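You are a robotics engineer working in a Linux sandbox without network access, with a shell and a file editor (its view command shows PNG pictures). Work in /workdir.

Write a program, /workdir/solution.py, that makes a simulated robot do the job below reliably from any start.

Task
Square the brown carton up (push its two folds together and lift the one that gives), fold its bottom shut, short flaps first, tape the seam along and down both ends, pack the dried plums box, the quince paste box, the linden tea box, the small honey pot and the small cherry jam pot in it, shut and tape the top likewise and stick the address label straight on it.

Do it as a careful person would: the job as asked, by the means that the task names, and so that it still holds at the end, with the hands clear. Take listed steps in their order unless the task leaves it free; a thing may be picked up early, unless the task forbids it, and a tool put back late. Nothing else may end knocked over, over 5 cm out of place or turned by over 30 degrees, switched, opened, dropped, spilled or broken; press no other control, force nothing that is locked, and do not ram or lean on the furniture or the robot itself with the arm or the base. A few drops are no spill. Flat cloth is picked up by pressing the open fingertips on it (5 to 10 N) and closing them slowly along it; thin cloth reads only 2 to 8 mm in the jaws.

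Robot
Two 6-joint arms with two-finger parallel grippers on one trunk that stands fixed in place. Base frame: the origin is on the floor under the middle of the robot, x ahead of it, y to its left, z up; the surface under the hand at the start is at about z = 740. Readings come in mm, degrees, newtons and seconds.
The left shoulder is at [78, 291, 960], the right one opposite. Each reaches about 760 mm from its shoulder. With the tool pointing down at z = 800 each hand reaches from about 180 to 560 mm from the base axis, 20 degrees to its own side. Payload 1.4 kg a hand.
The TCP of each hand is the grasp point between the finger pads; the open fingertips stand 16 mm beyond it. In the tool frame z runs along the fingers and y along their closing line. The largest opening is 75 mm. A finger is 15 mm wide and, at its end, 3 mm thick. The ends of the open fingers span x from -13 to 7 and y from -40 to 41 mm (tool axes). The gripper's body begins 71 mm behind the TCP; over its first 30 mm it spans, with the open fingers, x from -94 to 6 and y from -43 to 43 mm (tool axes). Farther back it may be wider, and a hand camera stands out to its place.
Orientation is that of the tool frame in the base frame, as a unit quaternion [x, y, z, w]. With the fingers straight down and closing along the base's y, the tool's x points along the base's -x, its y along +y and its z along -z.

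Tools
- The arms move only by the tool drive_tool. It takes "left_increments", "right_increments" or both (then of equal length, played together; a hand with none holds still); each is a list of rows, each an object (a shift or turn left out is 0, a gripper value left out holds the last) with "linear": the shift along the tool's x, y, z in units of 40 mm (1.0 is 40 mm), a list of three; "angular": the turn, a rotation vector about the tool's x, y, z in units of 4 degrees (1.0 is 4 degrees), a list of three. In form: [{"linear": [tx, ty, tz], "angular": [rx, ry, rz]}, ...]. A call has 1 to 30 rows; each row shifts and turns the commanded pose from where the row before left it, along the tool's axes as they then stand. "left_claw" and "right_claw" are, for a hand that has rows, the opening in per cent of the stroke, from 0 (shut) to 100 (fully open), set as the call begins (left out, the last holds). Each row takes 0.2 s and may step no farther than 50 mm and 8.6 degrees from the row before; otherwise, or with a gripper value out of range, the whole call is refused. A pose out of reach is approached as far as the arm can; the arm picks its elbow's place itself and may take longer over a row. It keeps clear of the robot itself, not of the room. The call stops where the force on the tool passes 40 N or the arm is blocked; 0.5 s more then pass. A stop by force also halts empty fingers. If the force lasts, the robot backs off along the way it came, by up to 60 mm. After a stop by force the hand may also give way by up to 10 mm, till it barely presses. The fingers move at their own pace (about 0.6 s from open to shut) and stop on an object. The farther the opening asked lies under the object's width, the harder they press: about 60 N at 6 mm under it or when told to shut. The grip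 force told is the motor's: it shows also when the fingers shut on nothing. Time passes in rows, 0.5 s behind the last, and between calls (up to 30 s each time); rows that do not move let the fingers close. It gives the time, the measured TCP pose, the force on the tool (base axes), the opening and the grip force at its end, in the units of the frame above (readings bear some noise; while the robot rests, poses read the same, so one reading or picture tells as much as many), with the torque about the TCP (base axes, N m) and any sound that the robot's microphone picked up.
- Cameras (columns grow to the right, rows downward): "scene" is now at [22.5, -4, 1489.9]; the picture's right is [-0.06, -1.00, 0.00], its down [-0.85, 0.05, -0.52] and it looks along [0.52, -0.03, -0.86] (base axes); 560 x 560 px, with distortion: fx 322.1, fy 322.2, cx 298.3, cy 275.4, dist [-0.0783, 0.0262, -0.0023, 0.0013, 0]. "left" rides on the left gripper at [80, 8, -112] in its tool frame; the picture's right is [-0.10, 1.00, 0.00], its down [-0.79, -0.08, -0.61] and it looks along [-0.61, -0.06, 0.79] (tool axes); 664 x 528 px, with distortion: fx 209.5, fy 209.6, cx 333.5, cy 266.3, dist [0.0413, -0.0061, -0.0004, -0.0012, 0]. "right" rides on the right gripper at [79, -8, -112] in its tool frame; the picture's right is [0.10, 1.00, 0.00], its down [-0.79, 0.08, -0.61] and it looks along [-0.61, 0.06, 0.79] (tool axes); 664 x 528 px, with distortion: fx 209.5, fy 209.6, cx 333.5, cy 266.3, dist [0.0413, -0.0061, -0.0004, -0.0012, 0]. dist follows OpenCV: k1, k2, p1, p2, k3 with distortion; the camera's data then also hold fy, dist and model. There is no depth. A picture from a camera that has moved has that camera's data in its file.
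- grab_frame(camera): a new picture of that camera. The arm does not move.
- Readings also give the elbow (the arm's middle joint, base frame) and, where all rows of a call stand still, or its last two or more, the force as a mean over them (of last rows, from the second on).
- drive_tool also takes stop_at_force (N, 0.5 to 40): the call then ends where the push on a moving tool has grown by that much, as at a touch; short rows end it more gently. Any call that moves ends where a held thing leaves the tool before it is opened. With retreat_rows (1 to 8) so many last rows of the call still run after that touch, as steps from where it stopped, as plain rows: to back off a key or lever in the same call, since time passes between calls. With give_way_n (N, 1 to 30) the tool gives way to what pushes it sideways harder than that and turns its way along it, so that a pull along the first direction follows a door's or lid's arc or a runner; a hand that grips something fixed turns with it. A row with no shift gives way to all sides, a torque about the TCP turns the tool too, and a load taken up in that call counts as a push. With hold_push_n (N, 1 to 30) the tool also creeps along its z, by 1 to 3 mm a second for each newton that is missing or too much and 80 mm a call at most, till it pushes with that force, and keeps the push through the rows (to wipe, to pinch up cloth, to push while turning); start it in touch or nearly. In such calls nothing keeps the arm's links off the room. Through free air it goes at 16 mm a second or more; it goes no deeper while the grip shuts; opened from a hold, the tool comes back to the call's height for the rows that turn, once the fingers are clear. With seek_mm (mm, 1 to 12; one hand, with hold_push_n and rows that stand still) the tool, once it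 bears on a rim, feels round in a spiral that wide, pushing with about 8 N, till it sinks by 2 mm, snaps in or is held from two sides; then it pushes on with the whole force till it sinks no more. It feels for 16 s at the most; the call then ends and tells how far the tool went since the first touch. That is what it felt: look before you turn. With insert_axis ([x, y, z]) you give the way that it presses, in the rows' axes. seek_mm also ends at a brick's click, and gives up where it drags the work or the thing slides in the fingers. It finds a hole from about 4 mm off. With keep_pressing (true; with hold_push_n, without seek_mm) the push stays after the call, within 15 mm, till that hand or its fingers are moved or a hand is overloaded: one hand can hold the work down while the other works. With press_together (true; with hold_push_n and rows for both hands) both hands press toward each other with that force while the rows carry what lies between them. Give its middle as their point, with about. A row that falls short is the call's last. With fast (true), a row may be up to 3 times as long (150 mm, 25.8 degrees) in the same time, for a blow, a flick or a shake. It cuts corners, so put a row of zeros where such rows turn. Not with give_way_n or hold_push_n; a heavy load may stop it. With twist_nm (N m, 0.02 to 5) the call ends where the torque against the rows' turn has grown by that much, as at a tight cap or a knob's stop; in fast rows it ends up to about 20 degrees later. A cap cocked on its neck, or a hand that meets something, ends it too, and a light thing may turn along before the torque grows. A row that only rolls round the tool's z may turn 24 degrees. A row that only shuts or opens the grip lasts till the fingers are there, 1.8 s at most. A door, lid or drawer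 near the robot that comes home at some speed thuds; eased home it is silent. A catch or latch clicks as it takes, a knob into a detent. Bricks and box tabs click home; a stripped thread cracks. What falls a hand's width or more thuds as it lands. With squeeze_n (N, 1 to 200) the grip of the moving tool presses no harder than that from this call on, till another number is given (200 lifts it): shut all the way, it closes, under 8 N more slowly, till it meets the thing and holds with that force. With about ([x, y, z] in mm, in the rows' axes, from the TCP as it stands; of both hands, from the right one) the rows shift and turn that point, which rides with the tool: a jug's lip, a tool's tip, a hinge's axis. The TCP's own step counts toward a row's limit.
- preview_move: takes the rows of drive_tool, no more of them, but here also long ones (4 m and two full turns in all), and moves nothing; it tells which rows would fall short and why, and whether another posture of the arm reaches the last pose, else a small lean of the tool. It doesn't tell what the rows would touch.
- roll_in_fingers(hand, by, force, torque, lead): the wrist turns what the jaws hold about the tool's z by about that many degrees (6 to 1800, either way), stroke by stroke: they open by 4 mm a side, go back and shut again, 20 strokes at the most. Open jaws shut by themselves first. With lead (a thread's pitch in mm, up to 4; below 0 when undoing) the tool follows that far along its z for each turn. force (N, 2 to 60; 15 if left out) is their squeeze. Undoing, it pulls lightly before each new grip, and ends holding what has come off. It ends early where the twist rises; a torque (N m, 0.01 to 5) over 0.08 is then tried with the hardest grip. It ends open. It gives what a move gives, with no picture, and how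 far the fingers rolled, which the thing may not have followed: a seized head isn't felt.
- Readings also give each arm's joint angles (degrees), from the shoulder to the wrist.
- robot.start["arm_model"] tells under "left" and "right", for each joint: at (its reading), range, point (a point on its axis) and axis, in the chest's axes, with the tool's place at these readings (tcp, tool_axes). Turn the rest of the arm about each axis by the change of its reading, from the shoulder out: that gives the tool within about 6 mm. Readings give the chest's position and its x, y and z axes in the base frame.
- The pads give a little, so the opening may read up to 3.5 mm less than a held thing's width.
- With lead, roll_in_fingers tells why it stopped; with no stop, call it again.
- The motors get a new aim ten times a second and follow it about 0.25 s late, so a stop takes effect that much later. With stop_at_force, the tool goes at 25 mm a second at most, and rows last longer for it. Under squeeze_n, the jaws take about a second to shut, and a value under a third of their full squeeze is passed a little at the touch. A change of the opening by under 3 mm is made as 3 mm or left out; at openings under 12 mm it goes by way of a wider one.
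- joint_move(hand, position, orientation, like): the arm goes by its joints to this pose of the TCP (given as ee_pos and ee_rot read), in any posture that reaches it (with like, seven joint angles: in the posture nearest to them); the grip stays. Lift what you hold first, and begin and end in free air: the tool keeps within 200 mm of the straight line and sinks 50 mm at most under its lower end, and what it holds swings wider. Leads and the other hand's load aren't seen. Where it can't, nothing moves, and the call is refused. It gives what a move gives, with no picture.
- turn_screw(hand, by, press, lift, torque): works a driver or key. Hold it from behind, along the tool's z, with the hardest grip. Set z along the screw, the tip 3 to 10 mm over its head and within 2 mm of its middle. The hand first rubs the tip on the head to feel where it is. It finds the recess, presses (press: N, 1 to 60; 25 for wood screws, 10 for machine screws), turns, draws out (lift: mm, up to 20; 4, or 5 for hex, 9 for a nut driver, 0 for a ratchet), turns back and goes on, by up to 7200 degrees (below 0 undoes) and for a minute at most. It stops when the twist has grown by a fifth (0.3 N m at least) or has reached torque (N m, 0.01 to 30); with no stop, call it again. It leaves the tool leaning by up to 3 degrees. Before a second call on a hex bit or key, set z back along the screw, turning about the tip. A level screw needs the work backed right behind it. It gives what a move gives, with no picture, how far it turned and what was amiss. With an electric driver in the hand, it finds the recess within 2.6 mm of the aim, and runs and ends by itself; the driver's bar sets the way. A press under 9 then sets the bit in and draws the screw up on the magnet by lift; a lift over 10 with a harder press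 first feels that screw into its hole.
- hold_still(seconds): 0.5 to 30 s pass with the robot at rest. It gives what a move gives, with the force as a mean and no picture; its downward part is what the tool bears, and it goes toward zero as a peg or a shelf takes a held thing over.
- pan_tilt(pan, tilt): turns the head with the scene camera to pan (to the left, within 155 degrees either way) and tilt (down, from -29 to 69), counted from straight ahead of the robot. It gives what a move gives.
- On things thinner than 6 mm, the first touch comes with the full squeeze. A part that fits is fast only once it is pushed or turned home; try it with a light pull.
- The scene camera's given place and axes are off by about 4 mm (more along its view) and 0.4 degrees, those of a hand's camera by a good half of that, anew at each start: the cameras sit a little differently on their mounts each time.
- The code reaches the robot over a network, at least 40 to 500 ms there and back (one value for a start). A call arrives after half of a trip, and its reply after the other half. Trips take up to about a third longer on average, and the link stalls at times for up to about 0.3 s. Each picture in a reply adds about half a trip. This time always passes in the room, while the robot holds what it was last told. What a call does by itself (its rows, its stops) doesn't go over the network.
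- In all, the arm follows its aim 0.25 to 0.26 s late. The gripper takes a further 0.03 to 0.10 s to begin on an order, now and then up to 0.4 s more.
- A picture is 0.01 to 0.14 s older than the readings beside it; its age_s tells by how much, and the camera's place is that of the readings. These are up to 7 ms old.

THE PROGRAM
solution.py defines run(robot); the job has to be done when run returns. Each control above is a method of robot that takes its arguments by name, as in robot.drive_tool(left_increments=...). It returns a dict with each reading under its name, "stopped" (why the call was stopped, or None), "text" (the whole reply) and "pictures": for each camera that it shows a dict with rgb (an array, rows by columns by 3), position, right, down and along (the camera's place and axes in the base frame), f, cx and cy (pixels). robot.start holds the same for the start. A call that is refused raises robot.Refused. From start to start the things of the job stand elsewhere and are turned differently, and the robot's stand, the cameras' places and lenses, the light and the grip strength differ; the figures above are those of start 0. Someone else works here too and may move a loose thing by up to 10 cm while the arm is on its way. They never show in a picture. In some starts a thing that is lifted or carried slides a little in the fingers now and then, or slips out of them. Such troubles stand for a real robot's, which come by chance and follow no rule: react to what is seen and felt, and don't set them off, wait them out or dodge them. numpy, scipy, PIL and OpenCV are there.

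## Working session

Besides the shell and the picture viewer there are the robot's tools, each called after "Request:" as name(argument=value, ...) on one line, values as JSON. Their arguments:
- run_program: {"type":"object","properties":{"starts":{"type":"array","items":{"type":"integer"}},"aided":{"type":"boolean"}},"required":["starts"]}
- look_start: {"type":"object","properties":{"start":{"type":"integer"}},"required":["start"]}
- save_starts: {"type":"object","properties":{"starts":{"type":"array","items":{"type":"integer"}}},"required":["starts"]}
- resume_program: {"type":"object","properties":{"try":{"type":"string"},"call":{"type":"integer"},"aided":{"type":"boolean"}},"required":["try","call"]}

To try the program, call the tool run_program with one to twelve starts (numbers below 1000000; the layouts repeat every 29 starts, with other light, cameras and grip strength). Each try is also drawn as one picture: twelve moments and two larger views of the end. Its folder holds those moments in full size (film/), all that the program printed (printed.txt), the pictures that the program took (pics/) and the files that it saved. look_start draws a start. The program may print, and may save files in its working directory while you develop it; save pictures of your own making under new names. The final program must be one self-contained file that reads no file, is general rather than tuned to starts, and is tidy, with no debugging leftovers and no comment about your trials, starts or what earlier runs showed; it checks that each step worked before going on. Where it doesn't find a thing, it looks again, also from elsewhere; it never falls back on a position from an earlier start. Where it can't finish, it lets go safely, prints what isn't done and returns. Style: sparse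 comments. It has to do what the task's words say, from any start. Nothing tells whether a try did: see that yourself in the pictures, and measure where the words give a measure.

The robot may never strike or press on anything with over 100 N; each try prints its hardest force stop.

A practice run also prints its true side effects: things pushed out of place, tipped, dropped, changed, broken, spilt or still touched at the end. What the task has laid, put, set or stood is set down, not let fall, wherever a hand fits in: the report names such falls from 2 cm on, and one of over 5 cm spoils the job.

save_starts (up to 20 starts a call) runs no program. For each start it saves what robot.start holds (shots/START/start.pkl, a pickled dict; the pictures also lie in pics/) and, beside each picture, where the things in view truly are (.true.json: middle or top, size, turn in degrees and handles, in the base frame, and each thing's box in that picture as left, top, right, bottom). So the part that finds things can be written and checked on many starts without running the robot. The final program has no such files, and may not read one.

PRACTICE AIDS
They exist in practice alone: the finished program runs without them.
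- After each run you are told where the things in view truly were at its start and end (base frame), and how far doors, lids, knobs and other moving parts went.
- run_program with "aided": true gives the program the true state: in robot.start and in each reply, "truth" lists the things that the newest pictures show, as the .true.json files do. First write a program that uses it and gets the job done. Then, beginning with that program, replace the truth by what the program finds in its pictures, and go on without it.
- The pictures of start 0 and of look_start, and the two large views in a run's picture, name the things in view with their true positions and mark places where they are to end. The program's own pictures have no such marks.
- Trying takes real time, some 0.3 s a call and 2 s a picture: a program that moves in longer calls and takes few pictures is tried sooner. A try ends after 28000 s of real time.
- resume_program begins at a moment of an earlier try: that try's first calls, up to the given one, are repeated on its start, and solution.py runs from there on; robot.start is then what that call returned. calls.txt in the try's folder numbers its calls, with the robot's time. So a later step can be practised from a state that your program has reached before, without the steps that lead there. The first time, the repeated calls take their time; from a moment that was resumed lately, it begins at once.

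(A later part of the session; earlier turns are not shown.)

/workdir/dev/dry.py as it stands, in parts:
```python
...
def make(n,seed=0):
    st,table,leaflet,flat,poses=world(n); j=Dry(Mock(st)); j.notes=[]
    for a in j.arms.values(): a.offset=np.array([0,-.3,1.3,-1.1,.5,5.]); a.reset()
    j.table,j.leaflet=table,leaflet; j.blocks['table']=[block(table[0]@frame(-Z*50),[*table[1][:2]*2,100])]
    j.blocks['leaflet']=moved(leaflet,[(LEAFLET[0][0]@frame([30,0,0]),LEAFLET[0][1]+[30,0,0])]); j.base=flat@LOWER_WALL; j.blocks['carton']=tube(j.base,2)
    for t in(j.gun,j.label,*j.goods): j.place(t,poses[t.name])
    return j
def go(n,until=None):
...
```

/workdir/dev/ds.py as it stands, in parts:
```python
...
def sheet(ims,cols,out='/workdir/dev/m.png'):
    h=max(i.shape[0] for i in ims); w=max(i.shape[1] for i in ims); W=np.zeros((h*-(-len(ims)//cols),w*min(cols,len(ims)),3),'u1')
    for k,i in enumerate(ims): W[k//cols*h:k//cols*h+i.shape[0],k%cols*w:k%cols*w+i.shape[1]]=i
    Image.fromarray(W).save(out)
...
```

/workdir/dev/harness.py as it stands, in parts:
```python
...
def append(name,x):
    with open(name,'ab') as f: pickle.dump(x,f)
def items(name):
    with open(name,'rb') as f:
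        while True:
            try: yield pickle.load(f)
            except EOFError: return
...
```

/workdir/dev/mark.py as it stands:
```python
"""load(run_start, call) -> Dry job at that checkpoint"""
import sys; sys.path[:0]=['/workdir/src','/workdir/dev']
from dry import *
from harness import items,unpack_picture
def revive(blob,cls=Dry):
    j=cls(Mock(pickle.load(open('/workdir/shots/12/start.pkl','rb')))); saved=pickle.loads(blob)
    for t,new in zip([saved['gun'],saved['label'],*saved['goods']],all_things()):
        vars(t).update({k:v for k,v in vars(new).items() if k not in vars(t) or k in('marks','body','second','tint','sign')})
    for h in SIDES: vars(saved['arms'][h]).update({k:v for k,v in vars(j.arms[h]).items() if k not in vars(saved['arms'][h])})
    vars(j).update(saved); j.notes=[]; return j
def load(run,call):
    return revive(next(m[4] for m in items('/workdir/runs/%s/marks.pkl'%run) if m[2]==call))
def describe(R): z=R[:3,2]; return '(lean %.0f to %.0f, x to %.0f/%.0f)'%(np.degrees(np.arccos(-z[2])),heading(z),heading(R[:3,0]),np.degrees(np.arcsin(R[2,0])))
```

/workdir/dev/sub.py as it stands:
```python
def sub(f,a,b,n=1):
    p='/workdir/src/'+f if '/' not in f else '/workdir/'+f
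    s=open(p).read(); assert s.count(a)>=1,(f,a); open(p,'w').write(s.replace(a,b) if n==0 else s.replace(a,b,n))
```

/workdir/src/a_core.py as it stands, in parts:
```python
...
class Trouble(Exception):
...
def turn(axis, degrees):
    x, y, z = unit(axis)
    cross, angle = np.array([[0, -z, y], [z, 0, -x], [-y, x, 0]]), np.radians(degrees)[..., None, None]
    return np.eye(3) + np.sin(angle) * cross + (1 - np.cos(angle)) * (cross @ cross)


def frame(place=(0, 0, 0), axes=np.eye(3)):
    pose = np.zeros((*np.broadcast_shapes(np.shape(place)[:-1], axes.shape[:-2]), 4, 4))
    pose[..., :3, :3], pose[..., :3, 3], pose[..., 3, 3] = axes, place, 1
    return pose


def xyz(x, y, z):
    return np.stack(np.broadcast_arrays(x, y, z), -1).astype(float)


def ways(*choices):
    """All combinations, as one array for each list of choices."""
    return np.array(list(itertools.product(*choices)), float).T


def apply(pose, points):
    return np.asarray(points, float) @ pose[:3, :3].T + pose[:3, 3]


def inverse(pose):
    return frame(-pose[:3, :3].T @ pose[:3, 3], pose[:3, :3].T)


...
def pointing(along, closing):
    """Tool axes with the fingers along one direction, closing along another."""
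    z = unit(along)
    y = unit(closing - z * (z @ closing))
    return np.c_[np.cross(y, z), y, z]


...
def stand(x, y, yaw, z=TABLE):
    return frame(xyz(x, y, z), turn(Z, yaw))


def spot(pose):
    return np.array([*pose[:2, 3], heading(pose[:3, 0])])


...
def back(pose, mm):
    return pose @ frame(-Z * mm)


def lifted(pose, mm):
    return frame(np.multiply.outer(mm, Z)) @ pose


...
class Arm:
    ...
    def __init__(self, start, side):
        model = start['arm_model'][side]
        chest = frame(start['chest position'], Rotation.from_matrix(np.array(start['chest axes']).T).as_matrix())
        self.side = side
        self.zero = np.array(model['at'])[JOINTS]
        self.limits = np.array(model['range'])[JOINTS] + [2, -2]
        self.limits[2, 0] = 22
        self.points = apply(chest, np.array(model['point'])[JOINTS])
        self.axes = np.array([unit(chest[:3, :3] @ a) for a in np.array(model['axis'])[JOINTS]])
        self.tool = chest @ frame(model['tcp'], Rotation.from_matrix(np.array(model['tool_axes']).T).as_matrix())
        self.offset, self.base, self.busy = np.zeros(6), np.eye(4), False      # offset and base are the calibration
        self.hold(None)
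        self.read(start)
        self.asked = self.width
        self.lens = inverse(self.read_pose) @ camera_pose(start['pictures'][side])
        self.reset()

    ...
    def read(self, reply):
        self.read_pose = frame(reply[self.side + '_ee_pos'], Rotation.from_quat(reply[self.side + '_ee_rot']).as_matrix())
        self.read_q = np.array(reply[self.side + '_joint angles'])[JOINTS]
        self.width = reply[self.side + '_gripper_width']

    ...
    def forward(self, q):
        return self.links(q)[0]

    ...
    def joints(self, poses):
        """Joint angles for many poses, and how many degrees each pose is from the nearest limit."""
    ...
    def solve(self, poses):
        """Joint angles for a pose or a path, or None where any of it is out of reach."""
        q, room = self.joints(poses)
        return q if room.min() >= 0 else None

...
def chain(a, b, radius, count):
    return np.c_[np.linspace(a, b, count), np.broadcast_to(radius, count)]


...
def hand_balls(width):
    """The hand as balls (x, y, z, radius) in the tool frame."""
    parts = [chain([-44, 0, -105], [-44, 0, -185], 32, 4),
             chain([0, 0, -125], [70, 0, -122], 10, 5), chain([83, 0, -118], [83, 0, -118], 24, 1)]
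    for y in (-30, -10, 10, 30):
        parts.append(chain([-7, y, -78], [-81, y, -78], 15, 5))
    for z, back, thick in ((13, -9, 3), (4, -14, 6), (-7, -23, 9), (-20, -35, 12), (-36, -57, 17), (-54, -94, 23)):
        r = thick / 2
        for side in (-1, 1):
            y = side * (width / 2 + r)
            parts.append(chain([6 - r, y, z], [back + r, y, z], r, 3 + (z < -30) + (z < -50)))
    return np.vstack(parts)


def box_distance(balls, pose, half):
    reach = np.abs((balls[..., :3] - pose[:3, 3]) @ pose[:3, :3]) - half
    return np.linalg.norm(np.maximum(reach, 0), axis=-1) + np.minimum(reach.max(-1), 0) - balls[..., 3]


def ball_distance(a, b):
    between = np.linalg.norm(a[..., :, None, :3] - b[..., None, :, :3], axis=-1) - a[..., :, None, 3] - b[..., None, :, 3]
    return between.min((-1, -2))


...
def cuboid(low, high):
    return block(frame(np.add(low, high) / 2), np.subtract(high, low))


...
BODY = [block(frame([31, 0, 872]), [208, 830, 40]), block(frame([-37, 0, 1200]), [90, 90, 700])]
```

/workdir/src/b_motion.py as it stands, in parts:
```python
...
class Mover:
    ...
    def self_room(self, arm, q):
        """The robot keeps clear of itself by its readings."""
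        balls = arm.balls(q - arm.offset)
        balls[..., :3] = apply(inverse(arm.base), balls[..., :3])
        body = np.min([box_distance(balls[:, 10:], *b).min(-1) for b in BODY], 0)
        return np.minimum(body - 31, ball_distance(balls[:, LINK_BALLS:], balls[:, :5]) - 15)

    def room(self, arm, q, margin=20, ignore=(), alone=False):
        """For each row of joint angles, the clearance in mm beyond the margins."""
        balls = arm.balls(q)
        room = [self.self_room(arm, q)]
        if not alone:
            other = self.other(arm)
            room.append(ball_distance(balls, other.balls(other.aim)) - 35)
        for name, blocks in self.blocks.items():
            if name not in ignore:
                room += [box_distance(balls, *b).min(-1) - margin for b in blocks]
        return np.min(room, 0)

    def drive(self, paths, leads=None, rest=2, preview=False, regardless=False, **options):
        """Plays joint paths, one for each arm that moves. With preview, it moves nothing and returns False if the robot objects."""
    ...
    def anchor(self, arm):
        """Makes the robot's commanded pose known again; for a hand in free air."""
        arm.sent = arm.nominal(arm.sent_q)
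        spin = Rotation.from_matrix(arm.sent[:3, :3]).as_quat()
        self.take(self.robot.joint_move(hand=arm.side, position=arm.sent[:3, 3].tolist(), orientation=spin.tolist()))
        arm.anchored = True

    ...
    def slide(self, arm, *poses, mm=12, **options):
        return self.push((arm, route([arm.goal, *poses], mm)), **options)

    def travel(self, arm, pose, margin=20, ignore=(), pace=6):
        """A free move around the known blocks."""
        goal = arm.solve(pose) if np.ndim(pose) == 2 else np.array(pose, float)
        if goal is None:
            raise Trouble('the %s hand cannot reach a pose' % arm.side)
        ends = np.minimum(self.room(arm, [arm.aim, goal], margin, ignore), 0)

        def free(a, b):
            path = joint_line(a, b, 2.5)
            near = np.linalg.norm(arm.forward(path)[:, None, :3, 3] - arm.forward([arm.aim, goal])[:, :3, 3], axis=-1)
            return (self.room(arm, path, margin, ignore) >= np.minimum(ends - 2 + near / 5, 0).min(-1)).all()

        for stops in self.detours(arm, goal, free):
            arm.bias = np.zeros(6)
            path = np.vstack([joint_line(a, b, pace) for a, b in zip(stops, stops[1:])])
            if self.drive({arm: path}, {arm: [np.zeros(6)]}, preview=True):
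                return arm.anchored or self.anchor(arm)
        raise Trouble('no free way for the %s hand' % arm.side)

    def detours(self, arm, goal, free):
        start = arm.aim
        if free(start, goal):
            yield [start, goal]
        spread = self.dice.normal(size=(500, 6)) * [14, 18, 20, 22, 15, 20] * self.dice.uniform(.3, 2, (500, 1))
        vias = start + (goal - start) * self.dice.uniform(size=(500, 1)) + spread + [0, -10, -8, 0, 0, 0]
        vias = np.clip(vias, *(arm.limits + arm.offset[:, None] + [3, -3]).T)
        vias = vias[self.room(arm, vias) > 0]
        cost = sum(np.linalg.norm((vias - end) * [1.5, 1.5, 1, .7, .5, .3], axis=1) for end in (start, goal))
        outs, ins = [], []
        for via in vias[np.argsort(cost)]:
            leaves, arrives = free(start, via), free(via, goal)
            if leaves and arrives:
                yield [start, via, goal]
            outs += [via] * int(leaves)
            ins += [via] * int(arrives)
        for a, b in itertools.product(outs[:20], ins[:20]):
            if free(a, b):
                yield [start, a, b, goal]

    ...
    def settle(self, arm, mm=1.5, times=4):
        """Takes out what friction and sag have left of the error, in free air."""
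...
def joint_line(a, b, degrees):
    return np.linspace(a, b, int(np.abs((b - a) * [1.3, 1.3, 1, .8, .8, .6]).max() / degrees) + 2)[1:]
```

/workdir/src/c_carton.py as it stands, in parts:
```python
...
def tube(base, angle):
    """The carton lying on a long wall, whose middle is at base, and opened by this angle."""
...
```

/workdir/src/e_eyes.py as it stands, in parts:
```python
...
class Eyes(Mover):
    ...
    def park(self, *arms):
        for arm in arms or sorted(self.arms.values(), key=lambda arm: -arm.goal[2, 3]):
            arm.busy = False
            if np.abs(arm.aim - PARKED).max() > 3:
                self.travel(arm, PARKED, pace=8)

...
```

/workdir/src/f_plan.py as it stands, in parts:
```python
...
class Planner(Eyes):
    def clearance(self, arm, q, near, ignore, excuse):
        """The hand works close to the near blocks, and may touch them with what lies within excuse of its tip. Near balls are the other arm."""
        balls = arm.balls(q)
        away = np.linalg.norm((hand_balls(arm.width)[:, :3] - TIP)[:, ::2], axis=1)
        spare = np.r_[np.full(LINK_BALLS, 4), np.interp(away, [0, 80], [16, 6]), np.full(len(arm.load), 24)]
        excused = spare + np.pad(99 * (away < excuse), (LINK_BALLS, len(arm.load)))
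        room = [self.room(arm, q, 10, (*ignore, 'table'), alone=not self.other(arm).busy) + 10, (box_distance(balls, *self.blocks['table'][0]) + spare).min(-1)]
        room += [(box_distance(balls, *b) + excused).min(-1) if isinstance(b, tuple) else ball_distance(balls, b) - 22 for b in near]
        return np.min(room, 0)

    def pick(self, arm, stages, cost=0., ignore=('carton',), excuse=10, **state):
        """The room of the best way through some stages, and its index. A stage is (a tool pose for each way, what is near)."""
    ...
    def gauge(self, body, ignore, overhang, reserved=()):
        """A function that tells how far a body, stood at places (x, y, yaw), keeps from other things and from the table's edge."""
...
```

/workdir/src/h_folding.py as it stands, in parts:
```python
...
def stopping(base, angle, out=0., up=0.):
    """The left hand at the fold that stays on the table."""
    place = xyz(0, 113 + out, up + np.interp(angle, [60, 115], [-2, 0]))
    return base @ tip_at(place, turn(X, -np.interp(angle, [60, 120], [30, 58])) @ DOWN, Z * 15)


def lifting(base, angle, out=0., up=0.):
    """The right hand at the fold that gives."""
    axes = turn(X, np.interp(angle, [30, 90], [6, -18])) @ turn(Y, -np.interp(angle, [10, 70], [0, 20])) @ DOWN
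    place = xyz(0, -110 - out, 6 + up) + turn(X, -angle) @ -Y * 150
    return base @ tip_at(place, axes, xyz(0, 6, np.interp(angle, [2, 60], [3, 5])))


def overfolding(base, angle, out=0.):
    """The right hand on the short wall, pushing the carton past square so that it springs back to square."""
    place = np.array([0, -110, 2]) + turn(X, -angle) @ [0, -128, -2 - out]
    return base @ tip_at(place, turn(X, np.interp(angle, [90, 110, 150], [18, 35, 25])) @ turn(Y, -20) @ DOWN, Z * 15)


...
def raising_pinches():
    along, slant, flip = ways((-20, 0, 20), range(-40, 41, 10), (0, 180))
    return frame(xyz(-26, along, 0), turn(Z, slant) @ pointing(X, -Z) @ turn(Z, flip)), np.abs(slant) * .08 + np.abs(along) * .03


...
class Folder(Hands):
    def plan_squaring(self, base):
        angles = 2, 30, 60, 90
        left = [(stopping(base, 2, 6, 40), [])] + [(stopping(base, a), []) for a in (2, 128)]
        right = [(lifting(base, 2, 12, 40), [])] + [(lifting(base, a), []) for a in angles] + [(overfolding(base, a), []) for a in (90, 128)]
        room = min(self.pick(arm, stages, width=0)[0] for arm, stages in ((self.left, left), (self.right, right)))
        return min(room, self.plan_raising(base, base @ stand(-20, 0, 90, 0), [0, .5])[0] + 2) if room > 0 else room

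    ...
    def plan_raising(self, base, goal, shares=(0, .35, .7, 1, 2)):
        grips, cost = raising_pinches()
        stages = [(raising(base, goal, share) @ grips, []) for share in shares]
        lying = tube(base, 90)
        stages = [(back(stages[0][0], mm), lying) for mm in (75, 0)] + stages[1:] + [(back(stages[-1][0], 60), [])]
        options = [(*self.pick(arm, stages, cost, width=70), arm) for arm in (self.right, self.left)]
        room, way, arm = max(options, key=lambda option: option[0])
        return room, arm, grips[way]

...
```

View /workdir/dev/m.png

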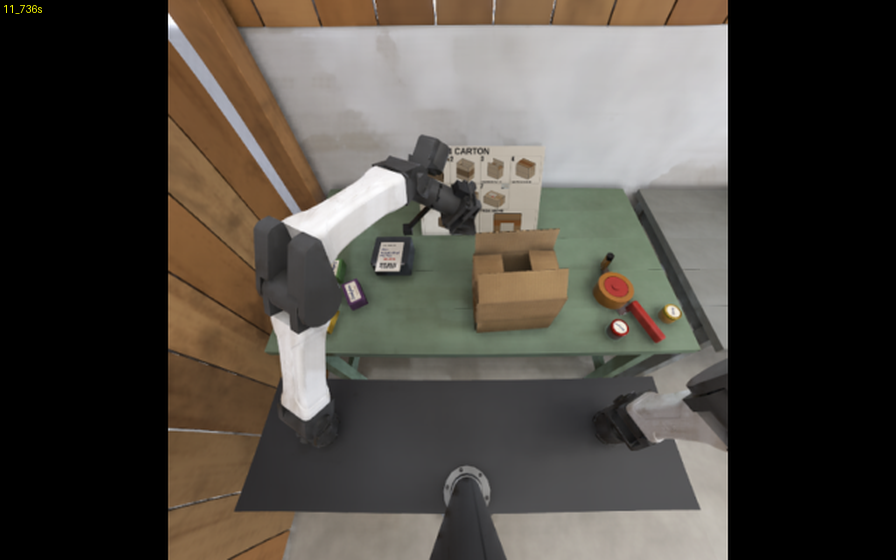

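```bash
cd /workdir; export OMP_NUM_THREADS=1 OPENBLAS_NUM_THREADS=1; grep -n "travel(" src/*.py | cut -c1-150; python3 - <<'EOF'
import sys,re; sys.path[:0]=['/workdir/dev']
from sub import sub
s=open('src/b_motion.py').read()
a=s.index('    def travel('); b=s.index('    def detours(')
s=s[:a]+'''    def roomier(self, arm, pose):
        """The nearest pose, from this one back or up, that leaves room for the errors of a free move."""
        behind, above = ways(range(0, 61, 12), range(0, 61, 12))
        poses = lifted(back(pose, behind), above)
        q, reach = arm.joints(poses)
        room = np.minimum(self.room(arm, q), 0) - 999 * (reach < 2) - 999 * (np.abs(q - q[0]).max(1) > 30)
        return poses[(room - (behind + above) / 20).argmax()]

    def travel(self, arm, goal, pace=6):
        """A free move around the known blocks, to joint angles."""
        start = self.roomier(arm, arm.goal)
        if not np.allclose(start, arm.goal):
            self.slide(arm, start)
        ends = np.minimum(self.room(arm, [arm.aim, goal]), 0)

        def free(a, b):
            path = joint_line(a, b, 2.5)
            near = np.linalg.norm(arm.forward(path)[:, None, :3, 3] - arm.forward([arm.aim, goal])[:, :3, 3], axis=-1)
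            return (self.room(arm, path) >= np.minimum(ends - 3 + near / 8, 0).min(-1)).all()

        for stops in self.detours(arm, goal, free):
            arm.bias = np.zeros(6)
            path = np.vstack([joint_line(a, b, pace) for a, b in zip(stops, stops[1:])])
            if self.drive({arm: path}, {arm: [np.zeros(6)]}, preview=True):
                return arm.anchored or self.anchor(arm)
        raise Trouble('no free way for the %s hand' % arm.side)

    def come(self, arm, pose):
        """To a pose in free air, exactly."""
        near = self.roomier(arm, pose)
        if arm.solve([pose, near]) is None:
            raise Trouble('the %s hand cannot reach a pose' % arm.side)
        self.travel(arm, arm.solve(near))
        self.settle(arm, 3)
        if not np.allclose(near, pose):
            self.slide(arm, pose)
        self.settle(arm, times=2)

'''+s[b:]
s=s.replace("def room(self, arm, q, margin=20,","def room(self, arm, q, margin=18,")
open('src/b_motion.py','w').write(s)
sub('a_core.py',"return pose @ frame(-Z * mm)","return pose @ frame(np.multiply.outer(mm, -Z))")
sub('a_core.py',"""        parts.append(chain([-7, y, -78], [-81, y, -78], 15, 5))
""","""        parts.append(chain([-7, y, -78], [-81, y, -78], 15, 5))
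    parts += [chain([x, -38, -69], [x, 38, -69], 5, 5) for x in (2, -90)]
""")
for f in ('g_hands.py','h_folding.py','i_taping.py','j_job.py'):
    s=open('src/'+f).read()
    s=re.sub(r"self\.travel\((.*), margin=\d+\)\n( *self\.check_held\(arm\)\n)?( *self\.settle\((?:arm|left|right)(?:, times=2)?\)\n)?",lambda m:"self.come(%s)\n%s"%(m[1],m[2] or ''),s)
    open('src/'+f,'w').write(s)
sub('h_folding.py',"""    along, slant, flip = ways((-20, 0, 20), range(-40, 41, 10), (0, 180))
    return frame(xyz(-26, along, 0), turn(Z, slant) @ pointing(X, -Z) @ turn(Z, flip)), np.abs(slant) * .08 + np.abs(along) * .03""",
"""    along, slant, flip, hinge = ways((-20, 0, 20), range(-40, 41, 10), (0, 180), (26, 34, 42))
    return frame(xyz(-hinge, along, 0), turn(Z, slant) @ pointing(X, -Z) @ turn(Z, flip)), np.abs(slant) * .08 + np.abs(along) * .03 + hinge * .15""")
sub('h_folding.py',"lying = tube(base, 90)","lying = [(pose, half + [8, 0, 0]) for pose, half in tube(base, 90)]")
EOF
grep -n "travel(\|come(" src/*.py | cut -c1-150 | tail -22; timeout 560 python3 dev/dry.py 2>&1 | cut -c1-260
```

```text
src/b_motion.py:107:    def travel(self, arm, pose, margin=20, ignore=(), pace=6):
src/e_eyes.py:105:                self.travel(arm, q)
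src/e_eyes.py:115:                self.travel(arm, PARKED, pace=8)
src/e_eyes.py:300:                    self.travel(arm, q, pace=8)
src/g_hands.py:51:        self.travel(arm, back(pose, mm), margin=8)
src/g_hands.py:100:        self.travel(arm, lifted(tool, 40), margin=10)
src/g_hands.py:142:            self.travel(arm, lifted(path[0], 30), margin=8)
src/h_folding.py:97:            self.travel(arm, place(base, start, out, 40), margin=8)
src/h_folding.py:179:            self.travel(arm, poses[0], margin=10)
src/h_folding.py:218:            self.travel(right, above, margin=8)
src/i_taping.py:102:        self.travel(left, lifted(roof, 80), margin=8)
src/i_taping.py:109:        self.travel(right, gun_hand(box, TOP_START + 25, first, 16), margin=5)
src/i_taping.py:130:        self.travel(left, lifted(rest, 25), margin=5)
src/i_taping.py:194:            self.travel(arm, box @ cornering(corner, way, 0, 45), margin=5)
src/j_job.py:105:        self.travel(arm, path[0], margin=6)
src/j_job.py:142:        self.travel(left, stages[0][0][way], margin=8)
src/j_job.py:151:        self.travel(left, path[0], margin=8)
src/j_job.py:158:        self.travel(right, lifted(press, 30), margin=5)
src/b_motion.py:115:    def travel(self, arm, goal, pace=6):
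src/b_motion.py:134:    def come(self, arm, pose):
src/b_motion.py:139:        self.travel(arm, arm.solve(near))
src/e_eyes.py:105:                self.travel(arm, q)
src/e_eyes.py:115:                self.travel(arm, PARKED, pace=8)
src/e_eyes.py:300:                    self.travel(arm, q, pace=8)
src/g_hands.py:51:        self.come(arm, back(pose, mm))
src/g_hands.py:99:        self.come(arm, lifted(tool, 40))
src/g_hands.py:140:            self.come(arm, lifted(path[0], 30))
src/h_folding.py:97:            self.come(arm, place(base, start, out, 40))
src/h_folding.py:178:            self.come(arm, poses[0])
src/h_folding.py:216:            self.come(right, above)
src/i_taping.py:102:        self.come(left, lifted(roof, 80))
src/i_taping.py:108:        self.come(right, gun_hand(box, TOP_START + 25, first, 16))
src/i_taping.py:128:        self.come(left, lifted(rest, 25))
src/i_taping.py:192:            self.come(arm, box @ cornering(corner, way, 0, 45))
src/j_job.py:105:        self.come(arm, path[0])
src/j_job.py:141:        self.come(left, stages[0][0][way])
src/j_job.py:149:        self.come(left, path[0])
src/j_job.py:156:        self.come(right, lifted(press, 30))
1: ok sim 1376s cpu 49s calls 416
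  tape the bottom                           157s cpu    6s  r=13; ! roll arms 27; put [ 545. -505.   60.]
  stick the label on                        105s cpu    9s  drag [420.  -5. 100.]; r=18; ! stick_label arms 23
0: ok sim 1369s cpu 56s calls 416
  stand the carton up                        38s cpu    3s  ! reach left self -2; ! reach left self -8; ! reach left self -4
  tape the bottom                           156s cpu   11s  r=13; ! roll arms 27; put [ 530. -475. -110.]
  stick the label on                        106s cpu   12s  drag [420. -20. 100.]; r=19; ! stick_label arms 17
2: ok sim 1357s cpu 52s calls 414
  stand the carton up                        36s cpu    4s  ! reach right self -1
  tape the bottom                           156s cpu    6s  r=13; ! roll arms 27; put [ 545. -535.   50.]
  stick the label on                        100s cpu   11s  drag [420. -20. 100.]; r=19; ! stick_label arms 17
4: FAIL sim 8s cpu 1s calls 2
  move the dried plums box out of the way     0s cpu    0s  TROUBLE there is no room to take the dried plums box [('set_aside', 69), ('choose_grasp', 76), ('enough', 37)]
3: ok sim 1433s cpu 93s calls 440
  fold the other long flap of the top        68s cpu    4s  carry [ 475. -165.  144.]; r=11; ! turning left self -1
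  stick the label on                        103s cpu   17s  drag [420. -20. 100.]; r=18; ! stick_label left address label 1; ! stick_label arms 17; ! park arms 26
6: FAIL sim 100s cpu 3s calls 32
  move the linden tea box out of the way      0s cpu    0s  TROUBLE there is no room to take the linden tea box [('set_aside', 69), ('choose_grasp', 76), ('enough', 37)]
5: ok sim 1423s cpu 73s calls 437
  tape the bottom                           188s cpu   12s  carry [ 490. -135.  132.]; r=13; ! roll arms 27; put [ 500. -445. -120.]
8: FAIL sim 131s cpu 4s calls 42
  square the carton up                        0s cpu    0s  TROUBLE there is no room to square the carton up [('square_up', 88), ('lay_out', 80), ('enough', 37)]
7: ok sim 1409s cpu 65s calls 429
  stand the carton up                        35s cpu    5s  ! reach right self -1
  tape the bottom                           160s cpu   12s  r=13; ! roll arms 27; put [ 290. -520.   10.]
  stick the label on                        106s cpu   10s  drag [435.  -5. 100.]; r=15; ! stick_label left address label 0; ! stick_label arms -12; ! park arms 9
9: ok sim 1387s cpu 59s calls 423
  stand the carton up                        38s cpu    3s  ! reach left self -2; ! reach left self -8; ! reach left self -4
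  tape the bottom                           156s cpu   11s  r=13; ! roll arms 27; put [ 530. -475. -110.]
  stick the label on                        102s cpu   10s  drag [420. -20. 100.]; r=19; ! stick_label arms 17
11: FAIL sim 99s cpu 3s calls 32
  square the carton up                        0s cpu    1s  TROUBLE there is no room to slide the carton [('square_up', 88), ('lay_out', 82), ('drag', 48), ('drag', 136), ('enough', 37)]
10: ok sim 1362s cpu 76s calls 415
  tape the bottom                           156s cpu    8s  r=13; ! roll arms 27; put [ 530. -580.   40.]
  turn the carton over                       91s cpu   31s  drag [485. -45. 130.]; r=5; ! both left address label -5; ! both left address label -3
13: FAIL sim 8s cpu 0s calls 2
  find a place for the tape gun               0s cpu    0s  TROUBLE there is no room to take the tape gun [('reserve_gun_park', 48), ('choose_grasp', 76), ('enough', 37)]
12: ok sim 1388s cpu 53s calls 423
  stand the carton up                        40s cpu    3s  ! reach left self -2
  tape the bottom                           159s cpu    8s  r=13; ! roll arms 27; put [ 350. -505.   20.]
  stick the label on                        102s cpu    9s  drag [420. -20. 100.]; r=18; ! stick_label arms 17
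14: ok sim 1431s cpu 48s calls 433
  tape the bottom                           157s cpu   10s  r=13; ! roll arms 27; put [ 485. -430. -120.]
15: ok sim 1433s cpu 50s calls 441
  tape the bottom                           191s cpu   10s  carry [ 490. -135.  132.]; r=13; ! roll arms 27; put [ 365. -475.   30.]
16: ok sim 1441s cpu 47s calls 437
  tape the bottom                           188s cpu   10s  carry [ 490. -135.  132.]; r=13; ! roll arms 27; put [ 530. -430. -110.]
17: ok sim 1405s cpu 56s calls 427
  stand the carton up                        38s cpu    5s  ! reach right self -7; ! reach right self -1
  tape the bottom                           187s cpu    9s  carry [ 490. -135.  132.]; r=13; ! roll arms 27; put [ 545. -565.   40.]
  stick the label on                        107s cpu   11s  drag [420. -20. 100.]; r=18; ! stick_label arms 17
19: ok sim 1350s cpu 49s calls 413
  stand the carton up                        40s cpu    3s  ! reach left self -2
  tape the bottom                           156s cpu    8s  r=13; ! roll arms 27; put [ 485. -595.   50.]
  stick the label on                        107s cpu    8s  drag [420. -20. 100.]; r=19; ! stick_label arms 17
18: ok sim 1386s cpu 62s calls 423
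  stand the carton up                        35s cpu    4s  ! reach right self -1
  tape the bottom                           160s cpu   10s  r=13; ! roll arms 27; put [ 335. -505.   20.]
  stick the label on                        101s cpu    9s  drag [420. -20. 100.]; r=19; ! stick_label arms 17; ! park arms 19
21: ok sim 1340s cpu 49s calls 411
  stand the carton up                        35s cpu    4s  ! reach right self -1
  tape the bottom                           155s cpu    6s  r=13; ! roll arms 27; put [ 590. -505.   40.]
  stick the label on                        100s cpu    3s  drag [420.  10. 100.]; r=17; ! stick_label left address label 1
20: ok sim 1438s cpu 56s calls 429
  stand the carton up                        36s cpu    3s  ! reach left self -2; ! reach left self -8; ! reach left self -4
  tape the bottom                           187s cpu   10s  carry [ 490. -135.  132.]; r=13; ! roll arms 27; put [ 500. -445. -120.]
  stick the label on                        101s cpu   11s  drag [420. -20. 100.]; r=18; ! stick_label arms 17
22: ok sim 1384s cpu 52s calls 422
  stand the carton up                        36s cpu    4s  ! reach right self -1
  tape the bottom                           158s cpu    5s  r=13; ! roll arms 27; put [ 575. -520.   40.]
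  stick the label on                        105s cpu    9s  drag [420.  -5. 100.]; r=18; ! stick_label arms 23
```

```bash
cd /workdir; export OMP_NUM_THREADS=1 OPENBLAS_NUM_THREADS=1; python3 - <<'EOF'
import sys,re; sys.path[:0]=['/workdir/dev']
from sub import sub
sub('b_motion.py',"""    def room(self, arm, q, margin=18, ignore=(), alone=False):
        \"\"\"For each row of joint angles, the clearance in mm beyond the margins.\"\"\"
        balls = arm.balls(q)
        room = [self.self_room(arm, q)]
        if not alone:
            other = self.other(arm)
            room.append(ball_distance(balls, other.balls(other.aim)) - 35)
        for name, blocks in self.blocks.items():
            if name not in ignore:
                room += [box_distance(balls, *b).min(-1) - margin for b in blocks]
        return np.min(room, 0)
""","""    def distance(self, balls, ignore=()):
        return np.min([box_distance(balls, *b).min(-1) for name, blocks in self.blocks.items() if name not in ignore for b in blocks], 0)

    def room(self, arm, q, margin=18):
        \"\"\"For each row of joint angles, the clearance in mm beyond the margins.\"\"\"
        balls, other = arm.balls(q), self.other(arm)
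        return np.min([self.self_room(arm, q), ball_distance(balls, other.balls(other.aim)) - 35, self.distance(balls) - margin], 0)
""")
sub('f_plan.py',"room = [self.room(arm, q, 10, (*ignore, 'table'), alone=not self.other(arm).busy) + 10, (box","room = [self.self_room(arm, q) * 3 + 6, self.distance(balls, (*ignore, 'table')), (box")
sub('f_plan.py',"ball_distance(balls, b) - 22","ball_distance(balls, b) - 25")
sub('a_core.py',"self.offset, self.base, self.busy = np.zeros(6), np.eye(4), False      # offset and base are the calibration","self.offset, self.base = np.zeros(6), np.eye(4)      # the calibration")
sub('e_eyes.py',"            arm.busy = False\n","")
EOF
python3 - <<'EOF'
import sys; sys.path[:0]=['/workdir/dev']
from mark import *
j=make(12); j.blocks={k:j.blocks[k] for k in('table',)}; j.blocks['x']=[cuboid([2000,0,0],[2001,1,1])]
def parts(base):
    angles=2,30,60,90
    left=[(stopping(base,2,6,40),[])]+[(stopping(base,a),[]) for a in(2,128)]
    right=[(lifting(base,2,12,40),[])]+[(lifting(base,a),[]) for a in angles]+[(overfolding(base,a),[]) for a in(90,128)]
    return '%3.0f/%3.0f/%3.0f'%(*[max(-99,j.pick(a,st,width=0)[0]) for a,st in((j.left,left),(j.right,right))],max(-99,j.plan_raising(base,base@stand(-20,0,90,0),[0,.5])[0]))
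for yaw in(-12,0,12):
    print('yaw',yaw)
    for x in(380,410,440,470,500): print(x,*[parts(stand(x,y,yaw)@LOWER_WALL) for y in(-170,-130,-90,-50,-10,30)],sep='  ')
base=stand(440,-50,0)@LOWER_WALL
for p in [lifting(base,2,12,40)]+[lifting(base,a) for a in(2,30,60,90)]+[overfolding(base,a) for a in(90,128)]: print(*j.right.joints(p))
for n in(8,11,13,4,6):
    j=make(n); print(n,'table x',j.table[0][0,3]-j.table[1][0],'leaf',spot(j.leaflet),'flat',spot(j.base@inverse(LOWER_WALL)),*[(t.name[:5],spot(t.pose)) for t in(j.gun,j.label,*j.goods)])
EOF
```

```text
yaw -12
380   13/ 14/ 11   13/ 14/ 11   13/ 14/ 11   13/ 14/ 10   13/ 14/ 10   13/  4/ 10
410   13/ 14/ 11   13/ 14/ 11   13/ 14/ 11   13/ 14/ 11   13/ 12/ 11   13/ -3/ 11
440   13/ 14/ 11   13/ 14/ 11   13/ 14/ 11   13/ 14/ 11   11/  6/ 11   -9/-22/ 11
470  -14/ 14/ 11  -14/ 14/ 11  -14/ 14/ 11  -14/ 12/ 11  -14/ -9/ 11  -17/-19/ 11
500  -14/ 14/ 11  -14/ 14/ 11  -14/ 14/ 11  -14/ -2/ 11  -14/-15/ 11  -17/-16/ 11
yaw 0
380   13/ 14/  2   13/ 14/  2   13/ 14/  2   13/ 14/  2   13/ 14/  2   13/ 14/  2
410   13/ 14/ 11   13/ 14/ 11   13/ 14/ 11   13/ 14/ 11   13/ 14/ 11   13/ 12/ 11
440   13/ 14/ 11   13/ 14/ 11   13/ 14/ 11   13/ 14/ 11   13/ 14/ 11   13/  2/ 11
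470   13/ 14/ 11   13/ 14/ 11   13/ 14/ 11   13/ 14/ 11   13/ 11/ 11   13/-14/ 11
500   13/ 14/ 11   13/ 14/ 11   13/ 14/ 11   13/ 14/ 11   13/-14/ 11   13/-14/ 11
yaw 12
380   13/ 14/ -9   13/ 14/-21   13/ 14/-14   13/ 14/ -6   13/ 14/ -3   13/ 14/ -3
410   13/ 14/ 10   13/ 14/ 10   13/ 14/ 10   13/ 14/ 11   13/ 14/ 11   13/ 14/ 11
440   13/ 14/ 11   13/ 14/ 11   13/ 14/ 11   13/ 14/ 11   13/ 14/ 11   13/ 14/ 11
470   13/ 14/ 11   13/ 14/ 11   13/ 14/ 11   13/ 14/ 11   13/ 14/ 11   13/-14/ 11
500   13/-14/ 11   13/-14/ 11   13/ -6/ 11   13/-14/ 11   13/-14/ 11   13/-14/ 11
[ 4.  43.5 88.3 47.8 84.   4. ] 37.10131932753168
[ 5.6 48.3 89.9 41.2 84.   5.6] 43.67809780054082
[ 8.6 35.  94.4 43.1 85.1  9.2] 41.844108093709245
[ 22.2  27.8  91.9  46.9 101.6  20. ] 38.0258237063771
[ 36.   39.7  69.6  63.9 115.8  31.3] 20.95714246130825
[ 23.4  23.1 101.4  29.7  82.5  28.3] 55.15239594972959
[ 28.9  29.5 103.7  13.6  75.4  38.8] 70.62588234788062
8 table x 346.2471618652344 leaf [833.7  20.5  -3.8] flat [512.1  45.1 -27.1] ('tape ', array([ 581.2, -275.8,   -4.9])) ('addre', array([614.5, 340.6,   8.1])) ('dried', array([478.2, 336.2, 143.7])) ('linde', array([663.4, 580.5,  57. ])) ('honey', array([ 511.3, -408.1,   -0.2])) ('cherr', array([ 601.7, -402.2,   -0.1])) ('quinc', array([472. , 524.9,  36.4]))
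11 table x 195.0 leaf [699.5 -56.8  -3. ] flat [480.6  15.5  95. ] ('tape ', array([ 406.2, -288.5,   13.3])) ('addre', array([527. , 232.9,   6.7])) ('dried', array([471.6, 415.2, 172. ])) ('linde', array([333.1, 286. ,   6.8])) ('honey', array([ 302.4, -473.4,   -0. ])) ('cherr', array([ 593.4, -516.7,    0.3])) ('quinc', array([372. , 454.4,  67.6]))
13 table x 185.0 leaf [604.5   4.4 -15.2] flat [387.  112.   83.9] ('tape ', array([ 290.5, -239.7,    6.7])) ('addre', array([424.2, 353.4, -26.4])) ('dried', array([588.4, 421.5,  66.9])) ('linde', array([305.2, 419.9, 169.9])) ('honey', array([ 461.5, -406.3,    0.3])) ('cherr', array([ 345.7, -463.7,   -0.1])) ('quinc', array([291.8, 315.8, 138.9]))
4 table x 192.07736206054688 leaf [608.4  74.7   6. ] flat [392.7  17.3  29.6] ('tape ', array([ 358.8, -283.6,  -14.2])) ('addre', array([425.2, 302.5,   2.9])) ('dried', array([340.3, 296.1,  89.9])) ('linde', array([476.3, 459.4,  20.6])) ('honey', array([ 443.5, -498.5,    0.2])) ('cherr', array([ 549.1, -444.5,   -0.1])) ('quinc', array([318.9, 515.3,  32. ]))
6 table x 279.99993896484375 leaf [793.4 -40.   -0.2] flat [452.3 -59.9  -7.3] ('tape ', array([ 461.6, -384.6,   13.7])) ('addre', array([523. , 299.8, -11.7])) ('dried', array([413.4, 219.8, 133.6])) ('linde', array([691. , 188.2, 124.3])) ('honey', array([ 398. , -519.5,  179.9])) ('cherr', array([ 488.1, -541.2,   -0.4])) ('quinc', array([589. , 436.3,  41. ]))
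```

```bash
cd /workdir; export OMP_NUM_THREADS=1 OPENBLAS_NUM_THREADS=1; cat > dev/plot.py <<'EOF'
"""top view of a job's blocks: plot(j) -> image"""
import cv2,numpy as np
from a_core import *
def plot(j,extra=(),scale=.42,title=''):
    im=np.full((int(900*scale),int(1500*scale),3),255,'u1'); px=lambda P:np.c_[750-P[:,1],950-P[:,0]]*scale
    def draw(bl,c):
        for pose,half in bl: cv2.polylines(im,[cv2.convexHull(px(apply(pose,ways(*[[-1,1]]*3).T*half)).astype(np.int32))],True,c,1)
    for n,bl in j.blocks.items(): draw(bl,{'table':(0,160,0),'carton':(170,100,30),'tape gun':(220,0,0),'leaflet':(150,150,150),'address label':(0,0,0)}.get(n,(0,0,255)))
    draw(BODY[:1],(90,90,90)); draw(extra,(255,0,255)); cv2.putText(im,title,(4,16),0,.5,(0,0,0)); return im
EOF
python3 - <<'EOF'
import sys; sys.path[:0]=['/workdir/dev']
from mark import *
from plot import plot
from ds import sheet
ims=[]
j=go(8,'square'); ims.append(plot(j,title='8'))
lee=j.gauge(FLAT_FOOT,['carton'],45)
for yaw in(-12,0,12):
    for x in(440,470,500): print(x,*['%3.0f/%3.0f'%(lee([x,y,yaw])[0],j.plan_squaring(stand(x,y,yaw)@LOWER_WALL)) for y in(-170,-130,-90,-50,-10,30)],sep='  ')
ims.append(plot(go(10,'turn'),title='10')); ims+=[plot(make(n),title=str(n)) for n in(4,6,13,11)]
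sheet(ims,2)
EOF
```

```text
440  -18/-14  -19/-14  -19/-14  -19/-25  -20/-35  -20/-22
470    0/-14    0/-14    3/-14    9/-14    8/-14    8/-19
500    0/-14    0/-14    9/-14   41/-14   40/-15   40/-17
440    0/ 12    0/ 13    0/ 13   10/ -5   10/-15   10/-25
470    0/ -3    0/ 13    0/ 10   31/-11   42/-21   42/-29
500    0/ -5    0/ 13    0/  9   31/-12   71/-20   60/-28
440  -21/  2  -21/ 13  -21/ 13  -22/ 13  -22/ 12  -22/-20
470    0/ -1    0/ 13    0/ 13    6/ 13    6/ -6    6/-27
500    0/-14    0/-14    1/ -6   14/-14   38/-14   38/-27
```

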